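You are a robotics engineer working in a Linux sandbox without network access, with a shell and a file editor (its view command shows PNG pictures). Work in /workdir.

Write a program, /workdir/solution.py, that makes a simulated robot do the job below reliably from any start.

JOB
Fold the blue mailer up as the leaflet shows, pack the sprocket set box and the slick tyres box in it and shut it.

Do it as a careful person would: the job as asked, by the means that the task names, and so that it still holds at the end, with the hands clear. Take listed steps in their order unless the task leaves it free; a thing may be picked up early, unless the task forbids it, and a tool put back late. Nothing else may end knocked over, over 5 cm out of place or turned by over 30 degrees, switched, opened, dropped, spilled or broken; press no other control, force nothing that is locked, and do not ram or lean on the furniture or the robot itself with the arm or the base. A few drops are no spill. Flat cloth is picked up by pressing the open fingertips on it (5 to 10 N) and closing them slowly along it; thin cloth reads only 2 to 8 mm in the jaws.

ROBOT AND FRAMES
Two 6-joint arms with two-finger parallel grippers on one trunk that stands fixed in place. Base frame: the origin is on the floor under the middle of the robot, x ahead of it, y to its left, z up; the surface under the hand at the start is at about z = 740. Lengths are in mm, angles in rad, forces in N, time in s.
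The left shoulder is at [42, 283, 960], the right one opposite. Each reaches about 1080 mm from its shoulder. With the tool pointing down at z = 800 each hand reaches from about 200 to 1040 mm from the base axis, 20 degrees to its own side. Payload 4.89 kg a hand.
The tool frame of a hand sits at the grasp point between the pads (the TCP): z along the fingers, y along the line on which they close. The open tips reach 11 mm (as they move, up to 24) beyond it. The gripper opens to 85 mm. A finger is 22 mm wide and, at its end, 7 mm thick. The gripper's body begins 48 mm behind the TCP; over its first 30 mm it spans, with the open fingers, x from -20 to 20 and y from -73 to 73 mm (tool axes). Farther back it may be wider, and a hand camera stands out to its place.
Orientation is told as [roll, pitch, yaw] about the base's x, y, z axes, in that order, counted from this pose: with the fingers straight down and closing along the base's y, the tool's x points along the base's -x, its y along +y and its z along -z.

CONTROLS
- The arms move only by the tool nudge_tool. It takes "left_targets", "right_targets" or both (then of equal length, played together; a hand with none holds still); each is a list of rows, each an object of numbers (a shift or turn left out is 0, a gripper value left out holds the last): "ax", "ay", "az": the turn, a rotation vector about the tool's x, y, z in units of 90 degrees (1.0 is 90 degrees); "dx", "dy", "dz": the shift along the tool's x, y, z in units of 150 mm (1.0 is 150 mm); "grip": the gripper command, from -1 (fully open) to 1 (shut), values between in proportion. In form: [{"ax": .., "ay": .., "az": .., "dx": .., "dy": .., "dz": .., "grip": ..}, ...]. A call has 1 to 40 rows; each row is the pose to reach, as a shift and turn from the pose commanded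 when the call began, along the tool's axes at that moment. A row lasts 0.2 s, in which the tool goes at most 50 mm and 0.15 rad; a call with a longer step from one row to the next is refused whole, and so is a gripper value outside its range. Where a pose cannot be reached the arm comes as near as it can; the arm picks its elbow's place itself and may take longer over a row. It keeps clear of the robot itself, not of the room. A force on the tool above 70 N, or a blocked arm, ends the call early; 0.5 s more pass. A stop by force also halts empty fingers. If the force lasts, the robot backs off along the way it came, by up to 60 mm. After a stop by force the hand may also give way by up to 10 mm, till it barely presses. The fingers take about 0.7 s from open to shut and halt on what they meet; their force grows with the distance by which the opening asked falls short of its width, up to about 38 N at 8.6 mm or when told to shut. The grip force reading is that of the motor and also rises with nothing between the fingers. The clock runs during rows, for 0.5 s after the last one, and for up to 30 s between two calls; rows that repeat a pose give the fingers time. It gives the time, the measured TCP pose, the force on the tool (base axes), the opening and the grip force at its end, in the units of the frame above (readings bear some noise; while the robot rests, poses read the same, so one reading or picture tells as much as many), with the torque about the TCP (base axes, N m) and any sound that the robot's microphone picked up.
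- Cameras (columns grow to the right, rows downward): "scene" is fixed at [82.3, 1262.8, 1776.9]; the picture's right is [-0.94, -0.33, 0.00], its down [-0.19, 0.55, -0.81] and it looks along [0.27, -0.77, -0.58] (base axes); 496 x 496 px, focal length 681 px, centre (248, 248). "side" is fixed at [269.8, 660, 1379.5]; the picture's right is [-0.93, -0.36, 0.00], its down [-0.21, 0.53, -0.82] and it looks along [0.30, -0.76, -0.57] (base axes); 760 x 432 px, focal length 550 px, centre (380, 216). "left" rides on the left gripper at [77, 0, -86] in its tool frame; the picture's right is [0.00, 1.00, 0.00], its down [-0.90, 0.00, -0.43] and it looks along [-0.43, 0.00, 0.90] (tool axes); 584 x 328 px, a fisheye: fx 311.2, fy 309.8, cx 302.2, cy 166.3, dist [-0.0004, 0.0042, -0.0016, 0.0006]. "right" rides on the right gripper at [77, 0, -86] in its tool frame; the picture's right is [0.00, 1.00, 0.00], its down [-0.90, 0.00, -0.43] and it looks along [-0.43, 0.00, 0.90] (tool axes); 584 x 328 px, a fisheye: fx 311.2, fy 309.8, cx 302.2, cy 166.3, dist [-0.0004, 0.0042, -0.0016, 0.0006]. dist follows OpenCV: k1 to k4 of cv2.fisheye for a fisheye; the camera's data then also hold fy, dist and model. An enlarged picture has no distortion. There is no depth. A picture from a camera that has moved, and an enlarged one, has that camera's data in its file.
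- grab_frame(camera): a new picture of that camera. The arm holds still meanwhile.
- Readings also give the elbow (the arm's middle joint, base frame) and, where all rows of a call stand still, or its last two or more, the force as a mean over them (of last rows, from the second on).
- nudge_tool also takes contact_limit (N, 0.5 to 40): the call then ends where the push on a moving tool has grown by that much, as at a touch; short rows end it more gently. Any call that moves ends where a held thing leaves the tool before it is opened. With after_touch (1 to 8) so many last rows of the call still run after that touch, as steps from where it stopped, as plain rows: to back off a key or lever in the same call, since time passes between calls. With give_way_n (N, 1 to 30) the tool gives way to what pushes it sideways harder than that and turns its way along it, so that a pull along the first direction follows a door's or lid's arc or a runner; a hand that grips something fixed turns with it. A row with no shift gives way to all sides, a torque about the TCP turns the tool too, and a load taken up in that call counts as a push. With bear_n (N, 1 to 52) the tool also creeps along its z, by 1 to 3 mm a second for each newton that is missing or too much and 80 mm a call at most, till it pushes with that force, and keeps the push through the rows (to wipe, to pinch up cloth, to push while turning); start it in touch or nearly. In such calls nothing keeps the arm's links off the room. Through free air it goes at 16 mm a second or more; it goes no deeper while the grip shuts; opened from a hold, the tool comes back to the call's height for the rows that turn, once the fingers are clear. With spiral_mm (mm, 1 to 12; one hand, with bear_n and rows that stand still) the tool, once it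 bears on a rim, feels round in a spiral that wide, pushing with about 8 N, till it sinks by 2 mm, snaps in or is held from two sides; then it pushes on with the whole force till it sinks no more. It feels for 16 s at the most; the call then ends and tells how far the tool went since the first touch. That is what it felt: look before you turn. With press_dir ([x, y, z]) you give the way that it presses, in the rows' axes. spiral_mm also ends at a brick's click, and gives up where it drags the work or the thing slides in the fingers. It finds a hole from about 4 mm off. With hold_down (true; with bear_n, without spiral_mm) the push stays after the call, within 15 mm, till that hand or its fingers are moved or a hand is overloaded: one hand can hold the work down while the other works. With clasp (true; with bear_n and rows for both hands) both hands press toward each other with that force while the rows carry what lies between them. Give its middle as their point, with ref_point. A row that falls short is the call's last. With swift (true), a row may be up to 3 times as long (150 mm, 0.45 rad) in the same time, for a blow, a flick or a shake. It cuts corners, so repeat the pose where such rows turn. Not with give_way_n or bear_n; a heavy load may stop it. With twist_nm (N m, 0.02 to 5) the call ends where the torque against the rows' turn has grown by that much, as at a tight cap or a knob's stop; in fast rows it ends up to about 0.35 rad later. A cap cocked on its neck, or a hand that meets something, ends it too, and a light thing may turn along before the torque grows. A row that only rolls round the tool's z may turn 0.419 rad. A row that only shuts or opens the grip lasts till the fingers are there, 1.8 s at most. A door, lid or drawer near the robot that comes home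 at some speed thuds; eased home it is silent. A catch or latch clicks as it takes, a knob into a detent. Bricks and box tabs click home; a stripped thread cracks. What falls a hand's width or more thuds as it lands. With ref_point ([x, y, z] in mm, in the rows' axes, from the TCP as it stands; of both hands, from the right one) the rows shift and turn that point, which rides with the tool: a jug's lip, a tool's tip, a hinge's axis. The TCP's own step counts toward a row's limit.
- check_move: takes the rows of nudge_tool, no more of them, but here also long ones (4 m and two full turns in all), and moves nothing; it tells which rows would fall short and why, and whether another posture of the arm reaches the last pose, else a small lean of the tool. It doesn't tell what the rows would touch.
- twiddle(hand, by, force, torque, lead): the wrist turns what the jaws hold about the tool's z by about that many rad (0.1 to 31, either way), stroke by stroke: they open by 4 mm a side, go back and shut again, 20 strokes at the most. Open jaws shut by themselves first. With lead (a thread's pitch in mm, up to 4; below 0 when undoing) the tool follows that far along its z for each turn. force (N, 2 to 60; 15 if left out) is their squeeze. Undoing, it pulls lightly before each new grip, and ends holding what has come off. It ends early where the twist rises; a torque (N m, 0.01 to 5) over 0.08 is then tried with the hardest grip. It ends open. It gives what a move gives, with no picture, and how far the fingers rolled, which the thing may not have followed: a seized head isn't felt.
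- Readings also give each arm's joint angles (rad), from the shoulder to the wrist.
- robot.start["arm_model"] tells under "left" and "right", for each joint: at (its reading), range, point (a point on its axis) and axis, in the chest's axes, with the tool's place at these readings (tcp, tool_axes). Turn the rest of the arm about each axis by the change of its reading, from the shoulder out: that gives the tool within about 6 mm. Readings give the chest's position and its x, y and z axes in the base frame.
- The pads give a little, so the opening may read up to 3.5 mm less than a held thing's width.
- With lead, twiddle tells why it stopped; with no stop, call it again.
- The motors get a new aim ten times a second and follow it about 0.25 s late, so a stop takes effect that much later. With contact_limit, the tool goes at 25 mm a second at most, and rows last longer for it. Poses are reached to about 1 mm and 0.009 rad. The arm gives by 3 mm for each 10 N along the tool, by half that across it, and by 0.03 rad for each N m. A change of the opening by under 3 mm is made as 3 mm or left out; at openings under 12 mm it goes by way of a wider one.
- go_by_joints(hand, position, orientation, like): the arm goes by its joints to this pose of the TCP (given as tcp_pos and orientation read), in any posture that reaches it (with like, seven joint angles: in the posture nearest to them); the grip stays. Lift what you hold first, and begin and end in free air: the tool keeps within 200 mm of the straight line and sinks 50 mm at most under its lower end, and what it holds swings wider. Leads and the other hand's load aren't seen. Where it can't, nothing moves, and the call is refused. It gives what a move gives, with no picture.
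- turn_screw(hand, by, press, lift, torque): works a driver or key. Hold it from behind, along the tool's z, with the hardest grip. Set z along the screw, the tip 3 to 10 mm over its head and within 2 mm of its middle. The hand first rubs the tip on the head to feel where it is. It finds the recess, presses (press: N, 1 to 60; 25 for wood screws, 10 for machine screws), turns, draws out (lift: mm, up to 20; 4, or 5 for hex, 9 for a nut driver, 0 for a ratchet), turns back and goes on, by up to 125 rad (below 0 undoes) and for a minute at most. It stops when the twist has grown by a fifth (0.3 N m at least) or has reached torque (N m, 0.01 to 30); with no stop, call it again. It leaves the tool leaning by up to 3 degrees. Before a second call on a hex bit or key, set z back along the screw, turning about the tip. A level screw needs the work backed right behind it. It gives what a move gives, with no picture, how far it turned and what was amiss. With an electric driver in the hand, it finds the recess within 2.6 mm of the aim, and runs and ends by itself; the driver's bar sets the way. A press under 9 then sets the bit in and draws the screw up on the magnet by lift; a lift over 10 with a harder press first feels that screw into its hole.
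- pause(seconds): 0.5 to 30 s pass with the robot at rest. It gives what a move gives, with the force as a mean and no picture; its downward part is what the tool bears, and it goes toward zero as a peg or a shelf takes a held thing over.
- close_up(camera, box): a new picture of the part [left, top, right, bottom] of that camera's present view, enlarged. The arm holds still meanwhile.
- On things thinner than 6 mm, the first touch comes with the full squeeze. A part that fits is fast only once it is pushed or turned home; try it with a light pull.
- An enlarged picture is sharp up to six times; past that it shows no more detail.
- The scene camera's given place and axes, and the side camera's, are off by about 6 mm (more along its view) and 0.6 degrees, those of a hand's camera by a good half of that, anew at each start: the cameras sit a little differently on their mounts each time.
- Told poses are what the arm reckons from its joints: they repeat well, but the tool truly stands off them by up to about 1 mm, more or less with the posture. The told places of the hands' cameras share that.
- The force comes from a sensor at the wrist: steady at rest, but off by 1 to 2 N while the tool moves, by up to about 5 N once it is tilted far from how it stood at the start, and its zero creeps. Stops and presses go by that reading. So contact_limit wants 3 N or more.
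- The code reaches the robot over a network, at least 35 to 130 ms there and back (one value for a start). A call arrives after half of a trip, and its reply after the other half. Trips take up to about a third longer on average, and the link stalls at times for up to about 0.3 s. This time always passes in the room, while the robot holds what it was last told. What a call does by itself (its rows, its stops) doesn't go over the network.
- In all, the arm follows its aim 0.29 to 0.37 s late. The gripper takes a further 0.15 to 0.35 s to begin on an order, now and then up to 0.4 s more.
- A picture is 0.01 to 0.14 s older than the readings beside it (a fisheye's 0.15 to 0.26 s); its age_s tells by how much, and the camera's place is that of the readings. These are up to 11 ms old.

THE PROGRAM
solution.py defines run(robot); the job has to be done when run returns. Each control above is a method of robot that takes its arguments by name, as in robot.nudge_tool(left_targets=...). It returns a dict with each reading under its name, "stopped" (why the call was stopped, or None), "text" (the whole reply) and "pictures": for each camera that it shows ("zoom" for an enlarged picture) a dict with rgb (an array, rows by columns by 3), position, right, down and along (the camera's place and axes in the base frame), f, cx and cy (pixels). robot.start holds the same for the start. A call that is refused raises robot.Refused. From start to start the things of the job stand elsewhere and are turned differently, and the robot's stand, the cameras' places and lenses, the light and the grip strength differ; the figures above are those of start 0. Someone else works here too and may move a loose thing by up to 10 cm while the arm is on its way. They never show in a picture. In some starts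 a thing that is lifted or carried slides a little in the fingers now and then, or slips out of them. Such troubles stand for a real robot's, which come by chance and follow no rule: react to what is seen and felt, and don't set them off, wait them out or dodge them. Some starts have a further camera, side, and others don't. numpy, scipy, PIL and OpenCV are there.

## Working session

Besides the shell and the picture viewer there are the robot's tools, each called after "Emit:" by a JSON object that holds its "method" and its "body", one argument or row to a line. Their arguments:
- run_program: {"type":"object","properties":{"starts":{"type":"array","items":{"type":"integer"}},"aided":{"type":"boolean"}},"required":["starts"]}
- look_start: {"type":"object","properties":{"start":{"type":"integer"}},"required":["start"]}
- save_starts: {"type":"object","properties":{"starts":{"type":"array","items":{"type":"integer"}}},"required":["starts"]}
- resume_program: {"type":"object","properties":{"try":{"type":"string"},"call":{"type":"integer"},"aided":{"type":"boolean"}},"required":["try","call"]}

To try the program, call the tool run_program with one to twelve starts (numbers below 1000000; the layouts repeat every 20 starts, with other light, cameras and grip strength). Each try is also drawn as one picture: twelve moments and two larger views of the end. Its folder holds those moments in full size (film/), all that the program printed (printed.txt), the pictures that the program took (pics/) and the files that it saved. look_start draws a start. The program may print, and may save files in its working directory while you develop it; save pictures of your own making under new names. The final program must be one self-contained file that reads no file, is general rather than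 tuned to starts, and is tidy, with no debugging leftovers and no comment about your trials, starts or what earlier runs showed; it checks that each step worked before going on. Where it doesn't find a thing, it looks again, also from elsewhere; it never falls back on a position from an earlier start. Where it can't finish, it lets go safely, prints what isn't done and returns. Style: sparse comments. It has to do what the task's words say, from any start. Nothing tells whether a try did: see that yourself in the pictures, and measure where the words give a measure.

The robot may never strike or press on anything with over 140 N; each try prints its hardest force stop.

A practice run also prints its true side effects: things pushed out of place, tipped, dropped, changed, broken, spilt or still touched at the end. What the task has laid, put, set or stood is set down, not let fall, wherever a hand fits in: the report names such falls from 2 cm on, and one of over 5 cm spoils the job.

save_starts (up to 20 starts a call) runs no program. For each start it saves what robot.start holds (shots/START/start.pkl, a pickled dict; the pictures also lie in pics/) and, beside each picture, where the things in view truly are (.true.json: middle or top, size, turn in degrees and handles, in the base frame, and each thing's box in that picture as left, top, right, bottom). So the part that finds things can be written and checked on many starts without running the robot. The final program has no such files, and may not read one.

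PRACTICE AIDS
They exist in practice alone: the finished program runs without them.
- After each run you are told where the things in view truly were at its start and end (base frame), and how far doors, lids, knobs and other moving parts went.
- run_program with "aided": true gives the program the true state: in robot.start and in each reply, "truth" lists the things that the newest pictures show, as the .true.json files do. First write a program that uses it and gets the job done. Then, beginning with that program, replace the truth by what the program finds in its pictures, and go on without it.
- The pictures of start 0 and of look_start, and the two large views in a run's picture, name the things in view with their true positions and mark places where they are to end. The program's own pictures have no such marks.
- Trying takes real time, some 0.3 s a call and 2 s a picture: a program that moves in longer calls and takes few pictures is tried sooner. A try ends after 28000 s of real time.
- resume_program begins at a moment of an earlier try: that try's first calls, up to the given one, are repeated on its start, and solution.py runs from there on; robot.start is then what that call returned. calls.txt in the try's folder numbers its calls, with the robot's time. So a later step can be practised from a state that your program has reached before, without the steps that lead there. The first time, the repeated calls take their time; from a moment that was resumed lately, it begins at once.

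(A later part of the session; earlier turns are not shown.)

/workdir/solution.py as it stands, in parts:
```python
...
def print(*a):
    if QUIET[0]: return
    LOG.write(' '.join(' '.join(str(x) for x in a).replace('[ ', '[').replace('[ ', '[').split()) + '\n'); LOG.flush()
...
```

```bash
cd /workdir && mkdir -p dev/v042 && cp dev/a_bot.py dev/b_see.py dev/c_fold.py dev/d_finish.py dev/f_job.py dev/z_dbg.py dev/v042/ && cat dev/b.sh && dev/b.sh final && wc solution.py && sed -n 1,330p solution.py
```

```text
#!/bin/bash
# dev/b.sh [final] : build solution.py with or without the debug hooks
cd /workdir; SRC="dev/a_bot.py dev/b_see.py dev/c_fold.py dev/d_finish.py dev/f_job.py"
if [ "$1" = final ]; then cat $SRC | sed -E '/^\s*(rep|seen|boxerr)\(/d; s/; (rep|seen|boxerr)\(.*$//' > solution.py
else cat $SRC dev/z_dbg.py "$@" > solution.py; fi
python3 -m py_compile solution.py && echo built; date
built
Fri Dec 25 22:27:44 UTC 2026
 1074  6628 46778 solution.py
import re
import numpy as np
import cv2
from scipy.spatial import cKDTree
from scipy.spatial.transform import Rotation

U, V, W = np.eye(3)
HANDS = ('left', 'right')
TABLE_Z = 740.0
TIP = 24.0          # shut fingertips beyond the TCP
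BOXES = {'sprocket set box': ('yellow', (78, 50, 18)), 'slick tyres box': ('white', (84, 46, 18))}


class Trouble(Exception):
    pass


def vec(*a):
    return np.array(a, float)


def unit(v):
    return np.asarray(v, float) / np.linalg.norm(v)


def rot(axis, deg):
    return Rotation.from_rotvec(unit(axis) * np.radians(deg)).as_matrix()


def cs(deg):
    return np.cos(np.radians(deg)), np.sin(np.radians(deg))


def hand(s):
    """The hand on side s of the mailer: 1 is the right, -1 the left."""
    return HANDS[int(s > 0)]


def grip(gap):
    return 1 - gap / 42.5


def short(gap):
    """How much the fingertips draw back at this opening."""
    return TIP + 33.1 - np.sqrt(57.5 ** 2 - (gap / 2 - 5.65) ** 2)


def aim(az, tilt, cam=-V):
    """Tool axes of a hand that leans by tilt toward azimuth az, its camera toward cam."""
    (ca, sa), (ct, st) = cs(az), cs(tilt)
    z = -vec(ca * st, sa * st, ct)
    x = unit(cam - z * (z @ cam))
    return np.c_[x, np.cross(z, x), z]


def corner(R, n, gap=0):
    """From the fingertip corner that meets a face with normal n to the tip point."""
    side = np.clip(n @ R / .15, -1, 1)
    return R @ vec(11 * side[0], (7.3 + gap / 2) * side[1], short(gap))


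class Arms:
    """Moves the fingertips in a work frame that lies on the table."""

    def __init__(self, robot):
        self.robot, self.read = robot, robot.start
        self.cmd = {h: self.measured(h) for h in HANDS}
        self.grip = {h: float(np.clip(grip(self.read[h + '_finger_gap']), -1, 1)) for h in HANDS}
        self.pressing, self.clicks = set(), 0
        self.set_frame((0, 0, 0))

    def set_frame(self, pose):
        self.pose = np.array(pose, float)
        self.origin, self.axes = vec(pose[0], pose[1], TABLE_Z), rot(W, pose[2])

    def measured(self, h):
        R = Rotation.from_euler('xyz', self.read[h + '_orientation']).as_matrix() @ np.diag([-1., 1., -1.])
        return np.array(self.read[h + '_tcp_pos'], float), R

    def local(self, p, R):
        return (p + R[:, 2] * TIP - self.origin) @ self.axes, self.axes.T @ R

    def at(self, h):
        return self.local(*self.measured(h))[0]

    def aimed(self, h):
        return self.local(*self.cmd[h])

    def force(self, h):
        return np.array(self.read[h + '_ft_force']) @ self.axes

    def gap(self, h):
        return self.read[h + '_finger_gap']

    def call(self, name, **args):
        try:
            reply = getattr(self.robot, name)(**args)
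        except self.robot.Refused as refusal:
            raise Trouble(str(refusal))
        if 'left_tcp_pos' in reply:
            self.read = reply
        self.clicks += 'click' in reply['text']
        return reply

    def pause(self, seconds):
        self.call('pause', seconds=seconds)

    def rows(self, ways, step, turn):
        """Way points (tip, axes, grip; None keeps the last) cut into rows."""
        now = {h: self.aimed(h) + (self.grip[h],) for h in ways}
        rows = {h: [] for h in ways}
        for k in range(max(map(len, ways.values()))):
            legs, n = {}, 1
            for h, way in ways.items():
                point = way[min(k, len(way) - 1)]
                to = [old if new is None else new for old, new in zip(now[h], tuple(point) + (None, None))]
                spin = Rotation.from_matrix(now[h][1].T @ to[1]).as_rotvec()
                n = max(n, np.linalg.norm(to[0] - now[h][0]) / step, np.linalg.norm(spin) / turn)
                legs[h] = to, spin
            n = int(np.ceil(n - 1e-6))
            for h, (to, spin) in legs.items():
                p, R, g = now[h]
                for f in np.arange(1, n + 1) / n:
                    rows[h].append((p + (to[0] - p) * f, R @ Rotation.from_rotvec(spin * f).as_matrix(), g + (to[2] - g) * f))
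                now[h] = to
        return rows

    def move(self, ways, step=40, turn=.13, dwell=0, carrying=False, **options):
        """Plays the ways of one or both hands; True if it ended at a touch that was asked for."""
        rows = {h: r + r[-1:] * round(dwell / .2) for h, r in self.rows(ways, step, turn).items()}
        while any(rows.values()):
            args, ends = {}, {}
            for h in rows:
                p0, R0 = self.cmd[h]
                args[h + '_targets'] = []
                for tip, R, g in rows[h][:40]:
                    R = self.axes @ R
                    p = self.origin + self.axes @ tip - R[:, 2] * TIP
                    shift, spin = (p - p0) @ R0 / 150, Rotation.from_matrix(R0.T @ R).as_rotvec() / (np.pi / 2)
                    args[h + '_targets'].append(dict(zip(('dx', 'dy', 'dz', 'ax', 'ay', 'az', 'grip'),
                                                         map(float, (*shift, *spin, np.clip(g, -1, 1))))))
                    ends[h] = p, R
            reply = self.call('nudge_tool', **args, **options)
            stop, fell_short = reply['stopped'], 'out of reach' in reply['text']
            row = re.search(r'stopped in row (\d+)', reply['text'])
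            done = int(row.group(1)) if stop and row else 40
            idle = {h: [self.aimed(h)] for h in HANDS if h not in rows and h not in self.pressing}
            for h in rows:
                self.grip[h] = rows[h][:done][-1][2]
                self.cmd[h] = ends[h]
                self.pressing.discard(h)
                if 'bear_n' in options:
                    self.cmd[h] = self.measured(h)[0] - .3 * np.array(reply[h + '_ft_force']), ends[h][1]
            if stop or fell_short:
                self.cmd.update({h: self.measured(h) for h in HANDS if h not in self.pressing})
            if fell_short:
                raise Trouble('a pose is out of reach')
            if stop and 'held thing' in stop and not carrying:
                rest = {h: r[done - 1:] for h, r in rows.items()}
                rows = self.rows(rest if options else {**idle, **rest}, max(step, 45), .14)
                continue
            if stop and 'as much as was asked' in stop:
                return True
            if stop:
                raise Trouble(stop)
            rows = {h: r[40:] for h, r in rows.items()}
        return False

    def go(self, h, *way, **options):
        return self.move({h: way}, **options)

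    def touch_down(self, h, p, R, gap=0, top=0., above=9):
        """Lowers the fingertips onto a level surface at about z = top; gives the error of that height."""
        o = corner(R, W, gap)
        tip = vec(p[0], p[1], top + o[2]) + R[:, 2] * short(gap) * vec(1, 1, 0)
        self.go(h, (tip + W * above, R, grip(gap)))
        if not self.go(h, (tip - W * 7,), step=4, contact_limit=4):
            raise Trouble('felt nothing under the fingers')
        return self.at(h)[2] - tip[2]

    def press(self, h, p, R, gap=0, newton=36, top=3., above=9):
        self.touch_down(h, p, R, gap, top, above)
        self.go(h, (None,), dwell=.6, bear_n=newton, hold_down=True, press_dir=list(-W @ R))
        self.pressing.add(h)

    def lift_off(self, h, height=35):
        self.cmd[h] = self.measured(h)[0] - .3 * np.array(self.read[h + '_ft_force']), self.cmd[h][1]
        self.go(h, (self.aimed(h)[0] + W * height,), step=18)

    def let_go(self):
        """Sets down and lets go of what the hands hold, and draws them back and up."""
        for h in sorted(HANDS, key=lambda h: h in self.pressing):
            try:
                tip, R = self.local(*self.measured(h))
                if self.gap(h) > 1.5 and self.grip[h] > grip(self.gap(h) - 1.5):
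                    self.go(h, (tip, R), (vec(tip[0], tip[1], -5),), step=5, contact_limit=4)
                    tip = self.at(h)
                    self.go(h, (tip + W,), (None, None, grip(min(85, self.gap(h) + 18))), dwell=.6)
                if tip[2] < 240:
                    back = tip - R[:, 2] * 85
                    self.go(h, (back, R), (vec(back[0], back[1], max(back[2], 240)),), step=20)
            except Trouble as trouble:
                print(f'The {h} hand could not draw back: {trouble}')


def span(u0, u1, v0, v1):
    return [(u0, v0), (u1, v0), (u1, v1), (u0, v1)]


def dense(outline):
    p = np.array(outline, float)
    legs = [np.linspace(a, b, max(1, round(np.linalg.norm(b - a) / 5)), endpoint=False) for a, b in zip(p, np.roll(p, -1, 0))]
    return np.pad(np.vstack(legs), ((0, 0), (0, 1)))


def blank():
    """For each panel: its parent, a point on its crease, the axis that folds it up and its outline."""
    def both(half):
        return half + [(-u, v) for u, v in half[::-1]]
    panels = {'base': (None, 51.5 * V, -U, span(-83.2, 83.2, -51.5, 51.5)),
              'front wall': ('base', -51.5 * V, -U, both([(80.5, -51.5), (80.5, -114), (11, -114), (8, -106), (3, -103)])),
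              'back wall': ('base', 51.5 * V, U, span(-80.5, 80.5, 51.5, 114.5)),
              'lid': ('back wall', 114.5 * V, U, span(-72, 72, 114.5, 214)),
              'tuck flap': ('lid', 214 * V, U, both([(67, 214), (67, 248), (64, 259), (56, 267), (45, 270)]))}
    ear_shape = [(80, 54.5), (123, 54.5), (127, 59), (127, 96), (102, 111), (80, 112)]
    for s in (-1, 1):
        side = hand(s) + ' '
        for name, parent, u, outline in (
                ('front ear', 'front wall', 80, [(u, -v) for u, v in ear_shape]),
                ('back ear', 'back wall', 80, ear_shape),
                ('wing', 'lid', 72, [(72, 117), (82, 119), (95, 126), (110, 140), (125, 159), (125, 188), (72, 207)]),
                ('outer wall', 'base', 83.2, span(83.2, 146.3, -53, 53)),
                ('wall top', side + 'outer wall', 146.3, span(146.3, 153, -49, 49)),
                ('inner wall', side + 'wall top', 153, [(153, -49), (213.7, -45.5), (213.7, 45.5), (153, 49)])):
            panels[side + name] = parent, s * u * U, -s * V, [(s * u, v) for u, v in outline]
    return {name: (*panel[:3], dense(panel[3])) for name, panel in panels.items()}


PANELS = blank()


def mailer_faces(pose, angles, eye):
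    """The outline of each panel's face toward the eye."""
    placed, faces = {None: (rot(W, pose[2]), vec(pose[0], pose[1], TABLE_Z + 1.5))}, []
    for name, (parent, point, axis, outline) in PANELS.items():
        R, p = placed[parent]
        if angles.get(name):
            R, p = R @ rot(axis, angles[name]), p + R @ point
            p = p - R @ point
        placed[name] = R, p
        faces.append(outline @ R.T + p + 1.5 * R[:, 2] * np.tanh((eye - p - R @ outline[0]) @ R[:, 2] / 20))
    return faces


def box_faces(pose, size, floor):
    ring = np.array(span(-.5, .5, -.5, .5)) * size[:2] @ rot(W, pose[2])[:2, :2].T + pose[:2]
    low, top = (np.c_[ring, [TABLE_Z + floor + z] * 4] for z in (0, size[2]))
    return [top] + [np.array([low[k - 1], low[k], top[k], top[k - 1]]) for k in range(4)]


def shadow(points, eye):
    """Where the lines of sight through the points meet the table."""
    return eye[:2] + (points - eye)[:, :2] * ((eye[2] - TABLE_Z) / (eye[2] - points[:, 2:]))


class View:
    """A hand camera's picture, laid onto the table's plane and sorted by colour."""
    MM, N = 1.5, 660

    def __init__(self, picture, mount, middle):
        self.picture, self.mount, self.corner = picture, mount, np.array(middle[:2]) - self.MM * self.N / 2
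        self.eye, self.axes = self.camera(mount)
        self.grid = np.stack(np.meshgrid(*[np.arange(self.N) * self.MM] * 2), -1) + self.corner
        q = self.rays(self.grid)
        r = np.hypot(q[..., 0], q[..., 1]) + 1e-9
        t = np.arctan2(r, q[..., 2])
        if picture.get('model') == 'fisheye':
            t = t * np.polyval([*picture['dist'][::-1], 1], t * t)
        else:
            t = np.tan(np.minimum(t, 1.5))
        x = picture['cx'] - .5 + picture['f'] * t * q[..., 0] / r
        y = picture['cy'] - .5 + picture.get('fy', picture['f']) * t * q[..., 1] / r
        rgb = picture['rgb'].astype(np.float32)
        self.seen = (x > 1) & (y > 1) & (x < rgb.shape[1] - 2) & (y < rgb.shape[0] - 2)
        warm = self.warmth(rgb)
        wood = np.median(rgb[(warm > .08) & (warm < .42) & (rgb[..., 1] > 50)], 0)
        rgb = cv2.remap(rgb * np.float32(vec(200, 165, 120) / wood), np.float32(x), np.float32(y), cv2.INTER_LINEAR)
        rgb = cv2.GaussianBlur(rgb, (0, 0), .8)
        warm = self.warmth(rgb)
        self.blue = self.seen & (warm < -.07)
        self.yellow = self.seen & (warm > .35) & (rgb[..., 1] > .66 * rgb[..., 0])
        self.wood = self.seen & (warm > .13) & ~self.yellow
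        self.white = self.seen & (abs(warm - .03) < .1) & (rgb[..., 1] > 85)

    @staticmethod
    def warmth(rgb):
        return (rgb[..., 0] - rgb[..., 2]) / (rgb[..., 0] + rgb[..., 2] + 20)

    def camera(self, mount):
        axes = np.c_[self.picture['right'], self.picture['down'], self.picture['along']]
        return self.picture['position'] + axes @ mount[:3], axes @ Rotation.from_rotvec(np.radians(mount[3:])).as_matrix()

    def rays(self, xy):
        return (np.insert(xy, 2, TABLE_Z, -1) - self.eye) @ self.axes

    def rim(self):
        """Lines of sight to the places where blue ends on the table."""
        blue = cv2.morphologyEx(np.uint8(self.blue), cv2.MORPH_OPEN, np.ones((3, 3)))
        edge = cv2.morphologyEx(blue, cv2.MORPH_GRADIENT, cv2.getStructuringElement(cv2.MORPH_CROSS, (3, 3))) > 0
        return self.rays(self.grid[edge & (cv2.dilate(np.uint8(self.wood), np.ones((7, 7))) > 0)][::3])

    def draw(self, faces):
        mask = np.zeros((self.N, self.N), np.uint8)
        for face in faces:
            cv2.fillPoly(mask, [np.int32((shadow(face, self.eye) - self.corner) / self.MM * 16)], 1, shift=4)
        return mask

    def slide(self, score, shape, reach, coarse=1):
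        """The sum of score under the shape, for each shift of it up to reach."""
        x, y, w, h = cv2.boundingRect(np.uint8(shape != 0))
        k = int(reach / self.MM / coarse) * coarse
        w, h = w + -w % coarse, h + -h % coarse
        parts = np.pad(score, (k, k + coarse))[y:y + h + 2 * k, x:x + w + 2 * k], np.pad(shape, (0, coarse))[y:y + h, x:x + w]
        parts = [cv2.resize(np.float32(p), None, fx=1 / coarse, fy=1 / coarse, interpolation=cv2.INTER_AREA) for p in parts]
        return cv2.matchTemplate(*parts, cv2.TM_CCORR) * coarse ** 2


def search(views, scores, shape, pose, reach, turns, coarse):
    """The shift and turn of the pose at which the shape gathers the highest score."""
    best = -np.inf, pose
```

```bash
cd /workdir && sed -n 330,700p solution.py
```

```text
    best = -np.inf, pose
    for turn in turns:
        tried = pose + W * turn
        total = sum(v.slide(score, shape(v, tried), reach, coarse) for v, score in zip(views, scores))
        _, top, _, at = cv2.minMaxLoc(cv2.GaussianBlur(total, (0, 0), 1))
        if top > best[0]:
            best = top, tried + vec(*(np.array(at) - len(total) // 2) * View.MM * coarse, 0)
    return best


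def settle(views, model, start, spread, gates):
    """Fits x so that the outline of model(x) = (pose, angles, each view's mount) lies on the blue rims."""
    rims = [v.rim() for v in views]

    def laid(x):
        pose, angles, mounts = model(x)
        for view, rim, mount in zip(views, rims, mounts):
            eye, axes = view.camera(mount)
            yield shadow(eye + rim @ axes.T, eye), mailer_faces(pose, angles, eye), eye

    def pair(view, seen, faces, eye, gate):
        outlines, mask = [shadow(f, eye) for f in faces], view.draw(faces)
        along = np.vstack([np.roll(o, -1, 0) - np.roll(o, 1, 0) for o in outlines])
        normals, points = along[:, ::-1] * (1, -1) / (np.linalg.norm(along, axis=1)[:, None] + 1e-9), np.vstack(outlines)
        sides = [np.clip(np.rint((points + normals * d - view.corner) / view.MM), 0, view.N - 1).astype(int) for d in (-3, 3)]
        outer = np.flatnonzero(mask[sides[0][:, 1], sides[0][:, 0]] != mask[sides[1][:, 1], sides[1][:, 0]])
        distance, nearest = cKDTree(points[outer]).query(seen)
        near = np.flatnonzero(distance < gate + 2)
        return near, outer[nearest[near]], normals[outer[nearest[near]]]

    def gaps(x):
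        return np.concatenate([((seen[i] - shadow(np.vstack(faces)[j], eye)) * n).sum(1)
                               for (seen, faces, eye), (i, j, n) in zip(laid(x), pairs)])
    x, prior = np.array(start, float), np.diag(40 / np.square(spread))
    for gate in gates:
        pairs = [pair(view, *lay, gate) for view, lay in zip(views, laid(x))]
        r = gaps(x)
        J = np.array([gaps(x + d) - r for d in np.eye(len(x)) * .01]) / .01
        weighted = J / (1 + (3 * r / gate) ** 2)
        x = x - np.linalg.solve(weighted @ J.T + prior, weighted @ r + prior @ (x - start))
    return x


def fit_mailer(views, pose, angles, reach=130, turns=range(-35, 36, 7)):
    """Gives the blue area that the fit explains, the share that it gets wrong, the pose and the angles."""
    scores = [1.15 * v.blue - .85 * v.wood - .15 * v.seen for v in views]
    free = ('front wall', 'back wall', 'lid', 'tuck flap')
    angles = {**dict.fromkeys(free, 0), **angles}

    def gain(angles):
        return sum(score[v.draw(mailer_faces(pose, angles, v.eye)) > 0].sum() for v, score in zip(views, scores))

    def shape(view, p):
        return view.draw(mailer_faces(p, angles, view.eye))
    pose = search(views, scores, shape, pose, reach, turns, 3)[1]
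    if angles['back wall'] > 40:
        for panel, most in (('back wall', 20), ('lid', 8), ('back wall', 8)):
            angles = max(({**angles, panel: angles[panel] + d} for d in range(-most, most + 1, 4)), key=gain)
            pose = search(views, scores, shape, pose, 24, (-3, 0, 3), 2)[1]

    def model(x):
        return x[:3], {**angles, **dict(zip(free, x[3:]))}, [v.mount for v in views]
    x = settle(views, model, [*pose, *[angles[k] for k in free]], [50, 50, 20, 5, 5, 5, 5], (20, 14, 10, 7, 5, 4, 4))
    pose, angles = model(x)[:2]
    right, wrong = 1, 0
    for view in views:
        mask = shape(view, pose)
        right += view.blue[mask > 0].sum()
        wrong += view.wood[mask > 0].sum() + view.blue[cv2.dilate(mask, np.ones((41, 41))) > mask].sum()
    return gain(angles) * View.MM ** 2, wrong / right, pose, angles


def fit_box(views, name, pose, reach, floor=0):
    """Gives how well the box stands out from what is round it (up to 1), and its pose."""
    colour, size = BOXES[name]

    def shape(view, p):
        inside = view.draw(box_faces(p, size, floor))
        ring = cv2.dilate(inside, np.ones((11, 11))) - inside
        return inside / max(inside.sum(), 1) - ring / max(ring.sum(), 1)
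    scores = [np.maximum(cv2.morphologyEx(np.uint8(getattr(v, colour)), cv2.MORPH_CLOSE, np.ones((9, 9))),
                         .5 * ~(v.wood | v.blue | v.yellow)) for v in views]
    for reach, turns, coarse in ((reach, range(-90, 90, 15), 3), (24, range(-12, 13, 4), 2), (8, (-3, -1.5, 0, 1.5, 3), 1)):
        score, pose = search(views, scores, shape, pose, reach, turns, coarse)
    return score / len(views), pose


def lean(s, tilt):
    return aim(90 - 90 * s, tilt)


def astride(s, tilt):
    """Leaning to side s with the jaws closing along v and the camera above."""
    return aim(90 - 90 * s, tilt, -s * U)


def on_panel(hinge, out, angle, radius, R, clear=0):
    """Way point with the shut fingertips on the outer face of a panel that is raised by angle."""
    c, s = cs(angle)
    n = out * s - W * c
    return hinge + (out * c + W * s) * radius + n * (1.5 + clear) + corner(R, n), R, 1


def holding_side(a):
    """The side to which a hand leans most easily, as the blank lies."""
    turned = a.pose[2] + 90
    if abs(turned) > 75:
        return -int(np.sign(turned))
    return min((-1, 1), key=lambda s: abs(np.linalg.norm((a.origin + a.axes[:, 0] * 255 * s)[:2] - (60, -420 * s)) - 500))


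def front_wall(a):
    """One hand holds the base down; the other lifts the wall by friction on its edge and folds it far over."""
    s, raised = holding_side(a), a.angles['front wall']
    hold, h, R = hand(s), hand(-s), lean(s, 0)
    leaning = aim(90 - 90 * s, 48, V if abs(a.pose[2] + 90) > 90 else -V)

    def at(angle, radius, u=52, sink=0):
        c, t = cs(angle)
        return vec(s * u, -62.5 - radius * c - 1.5 * t, floor + 1.5 + radius * t - 1.5 * c - sink), R
    a.go(h, (vec(-s * 60, -150, 260), R, 1))
    a.move({hold: [(vec(s * 70, 28, 130), leaning, 1), (vec(s * 62, 28, 40),)], h: [(vec(0, -150, 140),), (vec(s * 52, -135, 40),)]})
    a.confirm(*HANDS)
    a.press(hold, (s * 62, 28), leaning)
    floor = a.touch_down(h, (s * 52, -100), R, top=3) + .6 if raised < 12 else 0
    if raised < 12:
        a.go(h, (a.aimed(h)[0] + W * 6,), (at(0, 68)[0] + W * 8,), at(0, 68), step=12, dwell=.2)
        a.go(h, (None,), dwell=1.6, bear_n=13, press_dir=list(V @ R))
        radius = -62.5 - a.aimed(h)[0][1]
        if abs(radius - 58) > 7:
            raise Trouble("the front wall's edge is not where it was seen")
        a.go(h, *[at(d, radius - d * .02) for d in (1, 3, 6, 12, 24, 36, 48)], step=4, dwell=3)
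        a.go(h, at(48, 74), at(26, 76, 45), step=15)
    a.go(h, at(24, 74, 40, 12), at(27, 62.5, 40, 12), at(45, 62.5, 35, 13), at(65, 62.5, 28, 14), at(90, 62.5, 15, 14),
         at(115, 52, -5), at(140, 53, -20), step=11)
    a.go(h, at(152, 53, -20, 4.5), step=4, dwell=5.4)
    a.go(h, at(140, 53, -20), at(115, 52, -20), at(90, 50, -20), at(65, 57, -20), (vec(-s * 20, -110, 110),), step=30)
    a.lift_off(hold, 110)
    a.go(h, (vec(-s * 130, -110, 170),))


def pinch_front(a, s, u, R):
    """The hand on side s pinches the front wall at u, with one fingertip on the base."""
    h = hand(s)
    a.go(h, (vec(u + s * 40, -58, 150), R, grip(34)), (vec(u * 1.8, -58, 85),))
    a.confirm(hand(-s))
    a.go(h, (vec(u, -56, 40),), step=15)
    a.touch_down(h, (u, -52), R, 24, 3)
    a.go(h, (a.aimed(h)[0] + vec(0, .5, .5), None, 1), dwell=1)
    a.expect_gap(h, 3, 'front wall')


def bear_down(a, h):
    a.go(h, (a.aimed(h)[0] - W * 2.5,))


def leave_front(a, s):
    h = hand(s)
    tip = a.aimed(h)[0]
    a.go(h, (tip + W * 3.5,), (None, None, grip(28)), dwell=.6)
    a.go(h, (tip + vec(0, -4, 10),), (tip + vec(0, -4, 95),), (vec(s * 190, -60, 120), lean(s, 20)))


def square_up(a, s, goal):
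    """The hand on side -s carries the blank to the goal by its front wall."""
    h, start = hand(-s), a.pose
    lift = 40 if abs(goal[2] - start[2]) < 45 else 110
    pinch_front(a, -s, 0, astride(-s, 0))
    tip, R = a.aimed(h)

    def at(tilt, height, share):
        foot, tip_up, turn = -51.5 * V, rot(U, tilt), rot(W, (goal[2] - start[2]) * share)
        shift = (goal - start) * vec(1, 1, 0) @ a.axes * share
        return turn @ (tip_up @ (tip - foot) + foot) + shift + W * height, turn @ tip_up @ R
    way = [at(min(26, lift / 3), lift, share) for share in (0, .25, .5, .75, 1)]
    a.go(h, at(8, 15, 0), *way, at(8, 15, 1), at(0, 0, 1), step=22, turn=.1, carrying=True)
    a.set_frame(goal)
    leave_front(a, -s)


def crease_back(a, s):
    """Tips the base up while the back wall is held flat, so that the lid stands off the table."""
    h, hold, hinge = hand(-s), hand(s), vec(0, 51.5, 1.5)
    pinch_front(a, -s, 0, astride(-s, 0))
    tip, R = a.aimed(h)
    foot = vec(0, tip[1], 1.5)

    def at(angle):
        turn = rot(U, -angle * .42)
        return hinge + rot(U, -angle) @ (foot - hinge) + turn @ (tip - foot), turn @ R
    leaning = aim(90 - s * 80, 42, -s * U)
    a.go(hold, (vec(s * 150, 95, 120), leaning, 1), (vec(s * 62, 90, 40),))
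    a.press(hold, (s * 58, 89), leaning, newton=32)
    a.go(h, *map(at, range(8, 65, 8)), step=15, dwell=4.6, carrying=True)
    a.go(h, *map(at, (56, 48, 40, 34)), step=20, carrying=True)
    a.lift_off(hold, 40)
    a.go(hold, (vec(s * 170, 110, 110),), (vec(s * 220, 200, 80), aim(90 - s * 82, 50)))
    a.go(h, *map(at, (24, 16, 8, 0)), step=20, carrying=True)


def back_wall(a, s):
    """The hand on side s gets under the lid and folds the back wall far over; the other holds a side wall down."""
    h, hold, R = hand(s), hand(-s), astride(-s, 45)

    def at(angle, radius, u, az, tilt, clear=0):
        return on_panel(vec(s * u, 51.5, 1.5), V, angle, radius, aim(90 - s * (90 - az), tilt), clear)

    def go_under():
        a.go(h, (vec(s * 220, 200, 80), aim(90 - s * 82, 50), 1), (vec(s * 110, 226, 15),), (vec(s * 56, 226, 15),),
             at(31, 178, 53, 6, 57, 7), step=25)

    def hold_down(above):
        a.go(hold, (vec(-s * 155, 0, 41 + above), R, grip(76)))
        a.press(hold, (-s * 148, 0), R, 76, above=above)
    if a.angles['back wall'] < 14:
        crease_back(a, s)
        go_under()
        leave_front(a, -s)
        hold_down(9)
    else:
        hold_down(60)
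        go_under()
    a.go(h, at(40, 175, 55, 10, 62, 6), at(52, 165, 56, 22, 68, 2), step=22)
    a.go(h, at(57, 130, 58, 30, 68), at(64, 100, 58, 34, 66), step=18)
    a.go(h, at(76, 85, 58, 34, 60), at(90, 76, 58, 30, 54), step=18)
    a.go(h, at(108, 66, 58, 20, 46), at(125, 58, 55, 8, 40), at(153, 54, 52, 0, 36), step=10)
    a.pause(5)
    a.go(h, at(125, 58, 55, 8, 40), at(105, 66, 58, 20, 46), at(86, 76, 64, 28, 54), at(68, 80, 70, 30, 62),
         (vec(s * 150, 105, 90), aim(90 - s * 75, 55)), (vec(s * 210, 60, 110), lean(s, 45)), step=25)
    a.lift_off(hold, 90)


def ear(a, s, k, wall):
    """Folds in the ear on side s of the front (k = -1) or back (k = 1) wall."""
    h = hand(s)
    R, z = (lean(s, 53), 21) if k > 0 else (lean(s, 20), 33)
    cw, sw = cs(wall)
    inward = vec(0, -k * sw, cw)

    def at(angle):
        c, t = cs(angle)
        n = s * U * t - inward * c
        p = vec(s * 80, k * (51.5 + z * cw), 0) + (s * U * c + inward * t) * 34 + n * 1.5 + corner(R, n)
        clear_of_wing = k > 0 > angle
        return (vec(s * 117 if clear_of_wing else p[0], p[1], z),)
    v = at(-50)[0][1]
    a.go(h, (vec(s * 165, v, 70), R, 1), (vec(s * 140, v, z + 4),), at(-50), step=35)
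    a.go(h, *map(at, (-25, 0, 25, 50, 75, 100, 125, 145, 160)), step=12, dwell=4.4)
    a.go(h, at(130), at(100), at(75), (vec(s * 112, k * 12, z + 2),), (vec(s * 165, k * 12, 50),), step=25)


def ears(a, s):
    pinch_front(a, -s, -s * 20, aim(90 + 90 * s, 20, -s * U))
    bear_down(a, hand(-s))
    ear(a, s, -1, 90)
    ear(a, s, 1, a.angles['back wall'])
    a.go(hand(s), (vec(s * 220, 0, 110),))
    leave_front(a, -s)


def lid_hold(s, wall, lid=0):
    """Pose of the hand that pinches the lid from side s."""
    crease = vec(0, 51.5, 1.5) + rot(U, wall) @ V * 63
    turn = rot(U, wall + lid - 90)
    return crease + turn @ vec(s * 54, 0, 57.5), turn @ astride(s, 50)


def take_lid(a, s, wall):
    h = hand(s)
    tip, R = lid_hold(s, wall)
    off = V * np.clip(lid_hold(s, a.angles['back wall'], a.angles['lid'])[0][1] - tip[1], -10, 36)
    a.go(h, (tip + off + vec(s * 95, 0, 65), R, -1))
    a.confirm(hand(-s))
    a.go(h, (tip + off,), step=25)
    a.go(h, (tip + off * .3, None, grip(16)), step=6, dwell=.6)
    a.go(h, (tip, None, 1), step=4, dwell=1)
    a.expect_gap(h, 3, 'lid')
    bear_down(a, h)


def stand_lid(a, s, *by_way_of):
    """Holds the back wall upright and the lid leaning back, so that a side wall can pass the ear and the wing."""
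    tip, R = lid_hold(s, 88.5, -5)
    a.go(hand(s), *by_way_of, (tip - W * 2.5, R), step=8, turn=.05, carrying=True)


def leave_lid(a, s):
    h = hand(s)
    tip = a.aimed(h)[0]
    a.go(h, (tip + W * 2.5,), (tip + vec(0, 6, 2.5), None, grip(70)), dwell=.6)
    a.go(h, (tip + vec(s * 100, 6, 70),))


def outer_wall(a, s):
    """The hand that holds the lid tips the blank, so that the hand on side s gets under the side wall."""
    h, hold, out = hand(s), hand(-s), s * U
    rest = a.aimed(hold)
    pivot, tip_up = -out * 213, rot(V, -s * 8)

    def at(angle, tilt, spin):
        c, t = cs(spin)
        return on_panel(vec(s * 83.2, 0, 1.5), out, angle, 108, aim(90 - s * 85, tilt, -V * t - out * c))
    R = at(0, 55, 0)[1]
    a.move({hold: [(tip_up @ (rest[0] - pivot) + pivot + W * 3, tip_up @ rest[1])], h: [(vec(s * 250, 0, 70), R, 1)]},
           step=25, carrying=True)
    a.go(h, (vec(s * 240, 0, 14),), (vec(s * 196, 0, 14),), step=20)
    stand_lid(a, -s, rest)
    a.go(h, at(18, 55, 0), at(32, 55, 0), at(45, 48, 0), at(60, 36, 25), at(75, 22, 60), at(92, 8, 90), step=16)


def over(s, outer, gap, z, tilt=0):
    """Way point with the jaws across side wall s, the outer fingertip at u = outer and height z."""
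    R, (c, t) = lean(s, tilt), cs(tilt)
    return vec(s * (outer - c * gap / 2), 0, z + t * gap / 2) + R[:, 2] * short(gap), R, grip(gap)


def roll(a, s):
    """One finger rolls the inner wall over the ears."""
    h = hand(s)
    a.go(h, over(s, 94, 0, 112), over(s, 150, 60, 112), step=8)
    a.go(h, over(s, 130, 60, 112), over(s, 112, 60, 98), step=10, dwell=1)
    a.go(h, over(s, 101, 60, 84), over(s, 96, 60, 66), step=8, dwell=1)


def raise_again(a, s):
    """Stands up a side wall that was rolled before and has sprung open."""
    h = hand(s)
    a.go(h, over(s, 180, 80, 100, 40), over(s, 150, 80, 38, 40))
    a.go(h, over(s, 87, 80, 42, 40), over(s, 89, 55, 56), step=8)


def lock(a, s):
    """The jaws squeeze the inner wall home, and a push from above makes its tab click."""
    h = hand(s)
    clicks, home = a.clicks, over(s, 85, 10, 22)[0]
    for newton in (22, 30):
        a.go(h, over(s, 94, 59, 56), over(s, 86.5, 49.5, 46), over(s, 86, 46, 30), step=7, dwell=2)
        a.go(h, over(s, 86, 38, 25), over(s, 86, 29, 22), over(s, 86, 20, 22), over(s, 85.5, 14.5, 22), step=3)
        for z in (0, 3, 6):
            a.go(h, (home + W * z, None, 1), dwell=.6)
            if a.gap(h) < 12:
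                break
        a.go(h, (None, None, grip(26)), dwell=.6)
        a.go(h, (home + W * 60,), (vec(s * 78, 0, 80), None, 1), step=25)
        a.touch_down(h, (s * 78, 0), lean(s, 0), top=66)
        a.go(h, (None,), dwell=2, bear_n=newton)
        if a.clicks > clicks:
            a.locked.add(s)
            break
        a.go(h, over(s, 78, 0, 90), over(s, 96, 60, 85), step=15, dwell=.6)
    a.go(h, (a.at(h) + W * 30,), (vec(s * 200, -20, 150), lean(s, 15)))


def side_wall(a, s):
    take_lid(a, -s, 87)
    if a.angles[hand(s) + ' wall top'] < 20:
        outer_wall(a, s)
        roll(a, s)
    else:
        stand_lid(a, -s)
        raise_again(a, s)
    lock(a, s)
    leave_lid(a, -s)


def fold_wing(a, s):
    """One finger takes the wing round while the other comes to lie behind the lid."""
    h, R = hand(s), astride(s, 56)

    def at(angle, gap=48):
        c, t = cs(angle)
```

```bash
cd /workdir && sed -n 700,1080p solution.py
```

```text
        c, t = cs(angle)
        v = 54.5 - 36 * t + 1.5 * c + 7.3 * np.clip((95 - angle) / 20, 0, 1)
        return vec(s * (78 + 36 * c + 1.5 * t), v + gap / 2, 97) + R[:, 2] * short(gap), R, grip(gap)
    start = at(-20)
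    a.go(h, (start[0] + vec(s * 70, 0, 45), R, start[2]), start)
    a.go(h, *map(at, (0, 25, 50, 75, 95, 120)), step=12)
    a.go(h, at(140, 30), at(152, 21), at(162, 14), step=5, dwell=4.4)
    a.go(h, at(140, 48), dwell=.4, step=8)
    a.go(h, at(115), at(90), at(65), (at(65)[0] + vec(s * 60, 0, 45),), step=20)


def bend_flap(a, s):
    h, R = hand(s), astride(s, 50)

    def at(angle):
        return on_panel(vec(s * 18, 55, 164), V, 90 + angle, 43, R)
    a.go(h, (vec(s * 150, 100, 200), R, 1), at(-35))
    a.go(h, *map(at, (-10, 15, 40, 65, 90, 110)), step=12, dwell=3.6)
    a.go(h, *map(at, (90, 65, 40)), (vec(s * 130, 20, 220),), step=25)


def wing_and_flap(a, s):
    take_lid(a, -s, 88.8)
    if a.angles[hand(s) + ' wing'] < 80:
        fold_wing(a, s)
    if a.angles['tuck flap'] < 45:
        bend_flap(a, s)
    leave_lid(a, -s)


def hold_side(a, s):
    h, R = hand(s), astride(s, 28)
    a.go(h, (vec(s * 105, -5, 100), R, grip(44)))
    a.confirm(hand(-s))
    a.press(h, (s * 89, -5), R, 44, 22, 57, 13)


def last_wing(a, s):
    hold_side(a, -s)
    fold_wing(a, s)
    a.lift_off(hand(-s), 40)


def shut(a, s):
    """The jaws stand astride lid and flap, and hold the flap in till it is behind the front wall."""
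    h, R, hinge, now = hand(s), astride(s, 30), vec(s * 12, 52, 64), a.angles['lid']

    def jaws(front, gap):
        return front + vec(0, gap / 2, 2.5) + R[:, 2] * short(gap), R, grip(gap)

    def on(angle, radius):
        return rot(U, angle) @ vec(0, 1.5, radius)

    def wedge(lid, flap, radius, least=0):
        lid = max(lid, min(now - 6, 46))
        front = hinge + rot(U, lid) @ W * 99.5 + on(lid + flap, radius)
        c, t = cs(lid)
        return jaws(front, max(least, hinge[1] - ((front - hinge)[2] * t - 1.5) / c - front[1]))

    def behind(lid):
        return jaws(hinge + on(lid, 48) - V * 72, 72)
    hold_side(a, -s)
    start = wedge(0, 40, 30, 44) if now < 65 else behind(55)
    a.go(h, (start[0] + vec(s * 100, 0, 30), R, start[2]), start)
    if now < 65:
        a.go(h, wedge(0, 70, 30, 44), wedge(2, 90, 30, 44), wedge(6, 108, 30, 40), wedge(15, 112, 30), wedge(28, 116, 30),
             wedge(40, 121, 30), wedge(50, 122, 29), step=8)
        a.go(h, wedge(58, 116, 26), wedge(67, 108, 22), step=4)
    a.go(h, behind(68), dwell=.4, step=6)
    a.go(h, behind(78), behind(91), step=3)
    a.go(h, (None,), dwell=3, bear_n=11, press_dir=list(-W @ R))
    a.lift_off(h, 60)
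    a.lift_off(hand(-s), 40)


def pick(a, name):
    """Grips a box across its width, after a look from close by; gives the side of the hand."""
    width = BOXES[name][1][1]
    s = 1 if a.beside(a.boxes[name])[0][0] > 0 else -1
    h, along = hand(s), V

    def grasp(height):
        nonlocal along
        centre, along = a.beside(a.boxes[name], along)
        R = aim(np.degrees(np.arctan2(-along[1], -along[0])), 5, -along)
        return centre - along * 11 + W * (height + 6 - short(width)), R, grip(width + 26)
    a.go(h, grasp(135))
    for _ in range(4):
        known = a.boxes[name]
        a.go(h, grasp(55), dwell=.4)
        score, pose = fit_box(a.views(a.pictures(h), known), name, known, 120)
        if score < .6:
            raise Trouble(f'the {name} is not where it was seen')
        a.boxes[name] = pose
        if np.abs(pose - known).max() < 8:
            break
    a.go(h, grasp(24), step=20)
    if a.go(h, grasp(0), step=5, contact_limit=8):
        raise Trouble(f'the fingers met something beside the {name}')
    a.go(h, (None, None, grip(width - 9)), dwell=1)
    a.expect_gap(h, width, name)
    return s


def lower(a, h, tip):
    """Lowers the held box till it touches; gives how far above the tip's place that is."""
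    a.go(h, (tip - W * 5,), step=5, contact_limit=4, carrying=True)
    return a.at(h)[2] - tip[2]


def release(a, h, width):
    a.go(h, (None, None, grip(width + 9)), dwell=.6)
    a.go(h, (a.aimed(h)[0] + W * 95,), step=20)


def move_aside(a, name):
    s = pick(a, name)
    tip = a.aimed(hand(s))[0]
    spot = vec(s * max(330, abs(tip[0])), max(110, tip[1]), tip[2])
    a.go(hand(s), (tip + W * 15,), (spot + W * 15,), step=30, carrying=True)
    lower(a, hand(s), spot)
    release(a, hand(s), BOXES[name][1][1])


def pack(a, name, k):
    """Sets a box into side k of the mailer, back against the wall so that the tuck flap has room."""
    width = BOXES[name][1][1]
    s = pick(a, name)
    h, R, z, tilt = hand(s), aim(270, 5), 6 - short(width), rot(V, -k * 15)
    tip, wait = a.aimed(h)[0], vec(s * 175, -8, z + 15)
    place = vec(k * (59 - width), 3, 3) + tilt @ vec(k * width / 2, -11, z)
    a.go(h, (tip + W * 15,), (wait, R), step=30, carrying=True)
    a.refresh(hand(-s))
    a.go(h, (vec(s * 165, -8, z + 78), R), (place + W * 74, tilt @ R), step=30, carrying=True)
    a.expect_gap(h, width, name)
    if lower(a, h, place) < 24:
        tip = a.at(h) + W * 1.5
        a.go(h, (tip,), (tip + V * 8,), step=4, carrying=True)
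    else:
        a.go(h, (place + W * 85,), (wait + W * 75, R), step=30, carrying=True)
        lower(a, h, wait - W * 15)
    release(a, h, width)


class Unfinished(Exception):
    pass


def first(fit):
    return fit[0]


def watch_pose(s, turned):
    R = aim(90 - 90 * s, 10, s * U) if turned else aim(90 - s * 62, 31)
    return vec(s * 265, 0, 370) + R @ vec(-77, 0, 86 + TIP), R, -1


def room(points):
    """How far these points (u, v) keep off the place that the blank and the hands need."""
    u, v = np.abs(points[:, 0]), points[:, 1]
    return min(np.maximum(u - half, np.abs(v - middle) - deep).min()
               for half, middle, deep in ((290, 0, 22), (226, 25, 95), (216, 100, 170)))


class Job(Arms):
    """Keeps track of the mailer and the boxes; the work frame is the mailer's: u to its right, v toward its lid."""

    def __init__(self, robot):
        super().__init__(robot)
        self.mounts = {h: np.zeros(6) for h in HANDS}
        self.state, self.angles = dict.fromkeys(PANELS, 0), dict.fromkeys(PANELS, 0)
        self.boxes, self.shots, self.locked, self.side = {}, {}, set(), 1

    def pictures(self, *hands):
        return {h: self.call('grab_frame', camera=h)['pictures'][h] for h in hands}

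    def views(self, pictures, middle):
        return [View(picture, self.mounts[h], middle) for h, picture in pictures.items()]

    def watch(self, place, turned=False):
        """Takes both hands up to where their cameras overlook a place, and takes their pictures."""
        pose = self.pose
        self.set_frame((np.clip(place[0], 360, 660), np.clip(place[1], -200, 200), -90))
        try:
            self.move({hand(s): [watch_pose(s, turned)] for s in (-1, 1)}, step=46, turn=.14, dwell=.4)
        finally:
            self.set_frame(pose)
        self.cmd = {h: (self.measured(h)[0], self.cmd[h][1]) for h in HANDS}
        self.shots = self.pictures(*HANDS)
        return self.shots

    def adopt(self, pose):
        self.set_frame((pose[0], pose[1], (pose[2] + 270) % 360 - 270))

    def locate(self, states):
        """Finds the mailer and gives the number of the state that it is in; a later one must fit clearly better."""
        shifts, place = [(120, 0), (-100, 0), (0, 170), (0, -170)], self.pose
        for _ in range(7):
            views = self.views(self.watch(place), place)
            fits = [fit_mailer(views, place, {**self.state, **state}) for state in states]
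            if max(fits, key=first)[1] > .1:
                fits = [max(fit, fit_mailer(views, place, {**self.state, **state}, 280, range(-180, 180, 8)), key=first)
                        for fit, state in zip(fits, states)]
            best = int(np.argmax([fit[0] - 250 * (n > 0) for n, fit in enumerate(fits)]))
            area, wrong, pose, angles = fits[best]
            if area > 15000 and wrong < .3:
                self.adopt(pose)
                self.state.update(states[best])
                self.angles = angles
                if np.linalg.norm((pose - place)[:2]) < 70:
                    return best
                place = self.pose
            elif shifts:
                place = self.pose + vec(*shifts.pop(0), 0)
        raise Unfinished('the mailer is not to be seen')

    def glance(self, hands):
        area, wrong, pose, _ = fit_mailer(self.views(self.pictures(*hands), self.pose), self.pose, self.angles)
        return pose if area > 6000 and wrong < .25 else self.pose

    def confirm(self, *hands):
        if np.abs(self.glance(hands) - self.pose).max() > 8:
            raise Trouble('the mailer has been moved')

    def refresh(self, h):
        pose = self.glance([h])
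        if np.abs(pose - self.pose).max() > 8:
            self.adopt(pose)

    def calibrate(self):
        """Finds the flat blank, and from four views of it how the hand cameras truly sit on their mounts."""
        self.set_frame((520, 0, -90))
        for _ in range(4):
            self.locate([{}])
            pictures = [self.shots, self.watch(self.pose, True)]
            views = [view for shots in pictures for view in self.views(shots, self.pose)]
            fits = [fit_mailer(pair, self.pose, {}) for pair in (views[:2], views[2:])]
            if np.abs(fits[0][2] - fits[1][2]).max() < 14:
                x = settle(views, lambda x: (x[:3], {}, [x[3:9], x[9:]] * 2), [*self.pose, *[0] * 12],
                           [50, 50, 20, *[3.5, 3.5, 3.5, .35, .35, .35] * 2], (14, 10, 7, 5, 4, 3, 3, 3))
                self.adopt(x[:3])
                self.mounts, self.shots = dict(zip(HANDS, (x[3:9], x[9:]))), pictures[0]
                return
        raise Unfinished('the mailer does not lie still')

    def beside(self, pose, toward=V):
        """A box's middle and its long direction in the work frame."""
        along = rot(W, pose[2] - self.pose[2]) @ U
        return (vec(pose[0], pose[1], TABLE_Z) - self.origin) @ self.axes, along * (1 if along @ toward > 0 else -1)

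    def footprint(self, name):
        """Points all over a box, in the base frame."""
        pose, size = self.boxes[name], BOXES[name][1]
        grid = np.mgrid[-.5:.5:7j, -.5:.5:5j].reshape(2, -1).T * size[:2]
        return np.pad(grid, ((0, 0), (0, 1))) @ rot(W, pose[2]).T + vec(pose[0], pose[1], TABLE_Z)

    def holds(self, pose):
        return bool((np.abs(self.beside(pose)[0][:2]) < (70, 48)).all())

    def sight_box(self, name, tray=False):
        """Looks for a box in the last pictures: on the table and, once that is folded, in the tray."""
        fits = []
        for h, picture in self.shots.items():
            for y in (-260, 260):
                place = vec(self.pose[0] + 40, self.pose[1] + y, 0)
                fits.append(fit_box(self.views({h: picture}, place), name, place, 290))
            if tray:
                fits += [fit_box(self.views({h: picture}, self.pose), name, self.pose, 60, floor) for floor in (3, 21)]
        score, pose = max(fits, key=first)
        if score > .64:
            self.boxes[name] = pose
        return score > .64

    def find_box(self, name, tray=False):
        for shift in ((130, 0), (-100, 0), (0, 180), (0, -180), (240, 0), None):
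            if self.sight_box(name, tray):
                break
            if shift is None:
                raise Unfinished(f'the {name} is not to be seen')
            self.watch(self.pose[:2] + shift)
        if shift != (130, 0):
            self.watch(self.pose)

    def expect_gap(self, h, width, what):
        if not max(1.5, width - 4.5) < self.gap(h) < width + 3.5:
            raise Trouble(f'the {h} hand does not hold the {what} as it should')

    def plan(self):
        """Where the blank is to be folded: square to the robot, in easy reach and clear of the boxes."""
        points = np.vstack([self.footprint(name) for name in BOXES])
        x0 = np.clip(self.pose[0], 420, 650)
        spots = [(x, y) for x in np.arange(max(400, x0 - 70), x0 - 19, 5) for y in range(-130, 131, 5) if abs(y) < 1.3 * (x - 378)]
        return vec(*max(spots, key=lambda p: min(25, room(np.c_[p[1] - points[:, 1], points[:, 0] - p[0]]))
                        - .03 * abs(p[1]) + .03 * p[0]), -90)

    def step(self, what, work, states=({},), done=None, before=None):
        """Repeats the work till done() holds or, without that, till it went smoothly and left the first of the states."""
        for _ in range(4):
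            if before:
                before(self)
            smooth = True
            try:
                work()
            except Trouble as trouble:
                print(f'{what}: {trouble}')
                self.let_go()
                smooth = False
            assumed = self.pose
            state = self.locate(states)
            if done() if done else smooth and state == 0 and np.abs(self.pose - assumed).max() < 15:
                self.state.update(states[0])
                return
        raise Unfinished(f'{what} did not work')


def make_room(a):
    for name in BOXES:
        def is_clear():
            a.sight_box(name)
            return room((a.footprint(name) - a.origin) @ a.axes) > -10
        if not is_clear():
            a.step(f'Moving the {name} aside', lambda: move_aside(a, name), done=is_clear)


def fold_tray(a):
    a.calibrate()
    for name in BOXES:
        a.find_box(name)
    a.side = s = -1 if a.pose[2] > -90 else 1
    goal = a.plan()
    front = [{'front wall': angle, 'left front ear': ear, 'right front ear': ear} for angle, ear in ((87, -18), (55, 0), (24, 0), (0, 0))]
    a.step('Folding the front wall', lambda: front_wall(a), front, lambda: a.angles['front wall'] > 75)
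    a.step('Turning the blank', lambda: square_up(a, s, goal), done=lambda: (np.abs(a.pose - goal) < (20, 20, 7)).all())
    back = [{'back wall': angle, 'base': tipped} for angle, tipped in ((76, 0), (48, 0), (28, 28), (0, 0))]
    a.step('Folding the back wall', lambda: back_wall(a, s), back, lambda: a.angles['back wall'] > 60, make_room)
    for k in (s, -s):
        states = [{hand(k) + ' front ear': f, hand(k) + ' back ear': b} for f in (90, -10) for b in (90, 0)]
        a.step(f'Folding the {hand(k)} ears', lambda: ears(a, k), states, before=make_room)
    for k in (-s, s):
        parts = [hand(k) + part for part in (' outer wall', ' wall top', ' inner wall')]
        states = [dict(zip(parts, angles)) for angles in ((90, 92, 88), (52, 45, 50), (45, 0, 0), (0, 0, 0))]
        states[0].update({'front wall': 89, 'back wall': 88})
        a.step(f'Rolling the {hand(k)} side wall', lambda: side_wall(a, k), states,
               lambda: k in a.locked and a.angles[parts[0]] == 90, make_room)


def pack_boxes(a):
    for name, k in zip(BOXES, (1, -1)):
        def is_packed():
            a.find_box(name, True)
            return a.holds(a.boxes[name])
        if not is_packed():
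            a.step(f'Packing the {name}', lambda: pack(a, name, k), done=is_packed)


def close_lid(a):
    s = a.side
    states = [{hand(-s) + ' wing': wing, 'tuck flap': flap} for wing in (93, 0) for flap in (61, 0)]
    a.step(f'Folding the {hand(-s)} wing and the tuck flap', lambda: wing_and_flap(a, -s), states)
    a.step(f'Folding the {hand(s)} wing', lambda: last_wing(a, s), [{hand(s) + ' wing': wing} for wing in (92, 0)])
    states = [{'lid': lid, 'tuck flap': flap} for lid, flap in ((91, 88), (72, 100), (50, 62), (20, 62), (0, 62))]
    a.step('Shutting the lid', lambda: shut(a, s), states, lambda: a.angles['lid'] > 82)


def run(robot):
    a = Job(robot)
    stages = [('folding the mailer', fold_tray), ('packing the boxes', pack_boxes), ('shutting the mailer', close_lid)]
    try:
        while stages:
            stages[0][1](a)
            stages.pop(0)
        print('The mailer is folded, packed and shut.')
    except (Trouble, Unfinished) as reason:
        a.let_go()
        print(f"Stopped: {reason}. Not done: {', '.join(what for what, _ in stages)}.")
```

```bash
cd /workdir && (python3 -m pyflakes solution.py 2>&1 || true) | head; grep -nE "truth|open\(|pickle|imwrite|\brep\(|boxerr|#" solution.py; cp solution.py dev/final_043.py; python3 - <<'E'
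import ast,re
src=open('solution.py').read()
t=ast.parse(src)
for n in ast.walk(t):
    if isinstance(n,(ast.FunctionDef,ast.ClassDef)) and len(re.findall(r'\b'+n.name+r'\b',src))<2: print('unused',n.name)
E
```

```text
python3.13: No module named pyflakes
10:TIP = 24.0          # shut fingertips beyond the TCP
unused run
unused force
```

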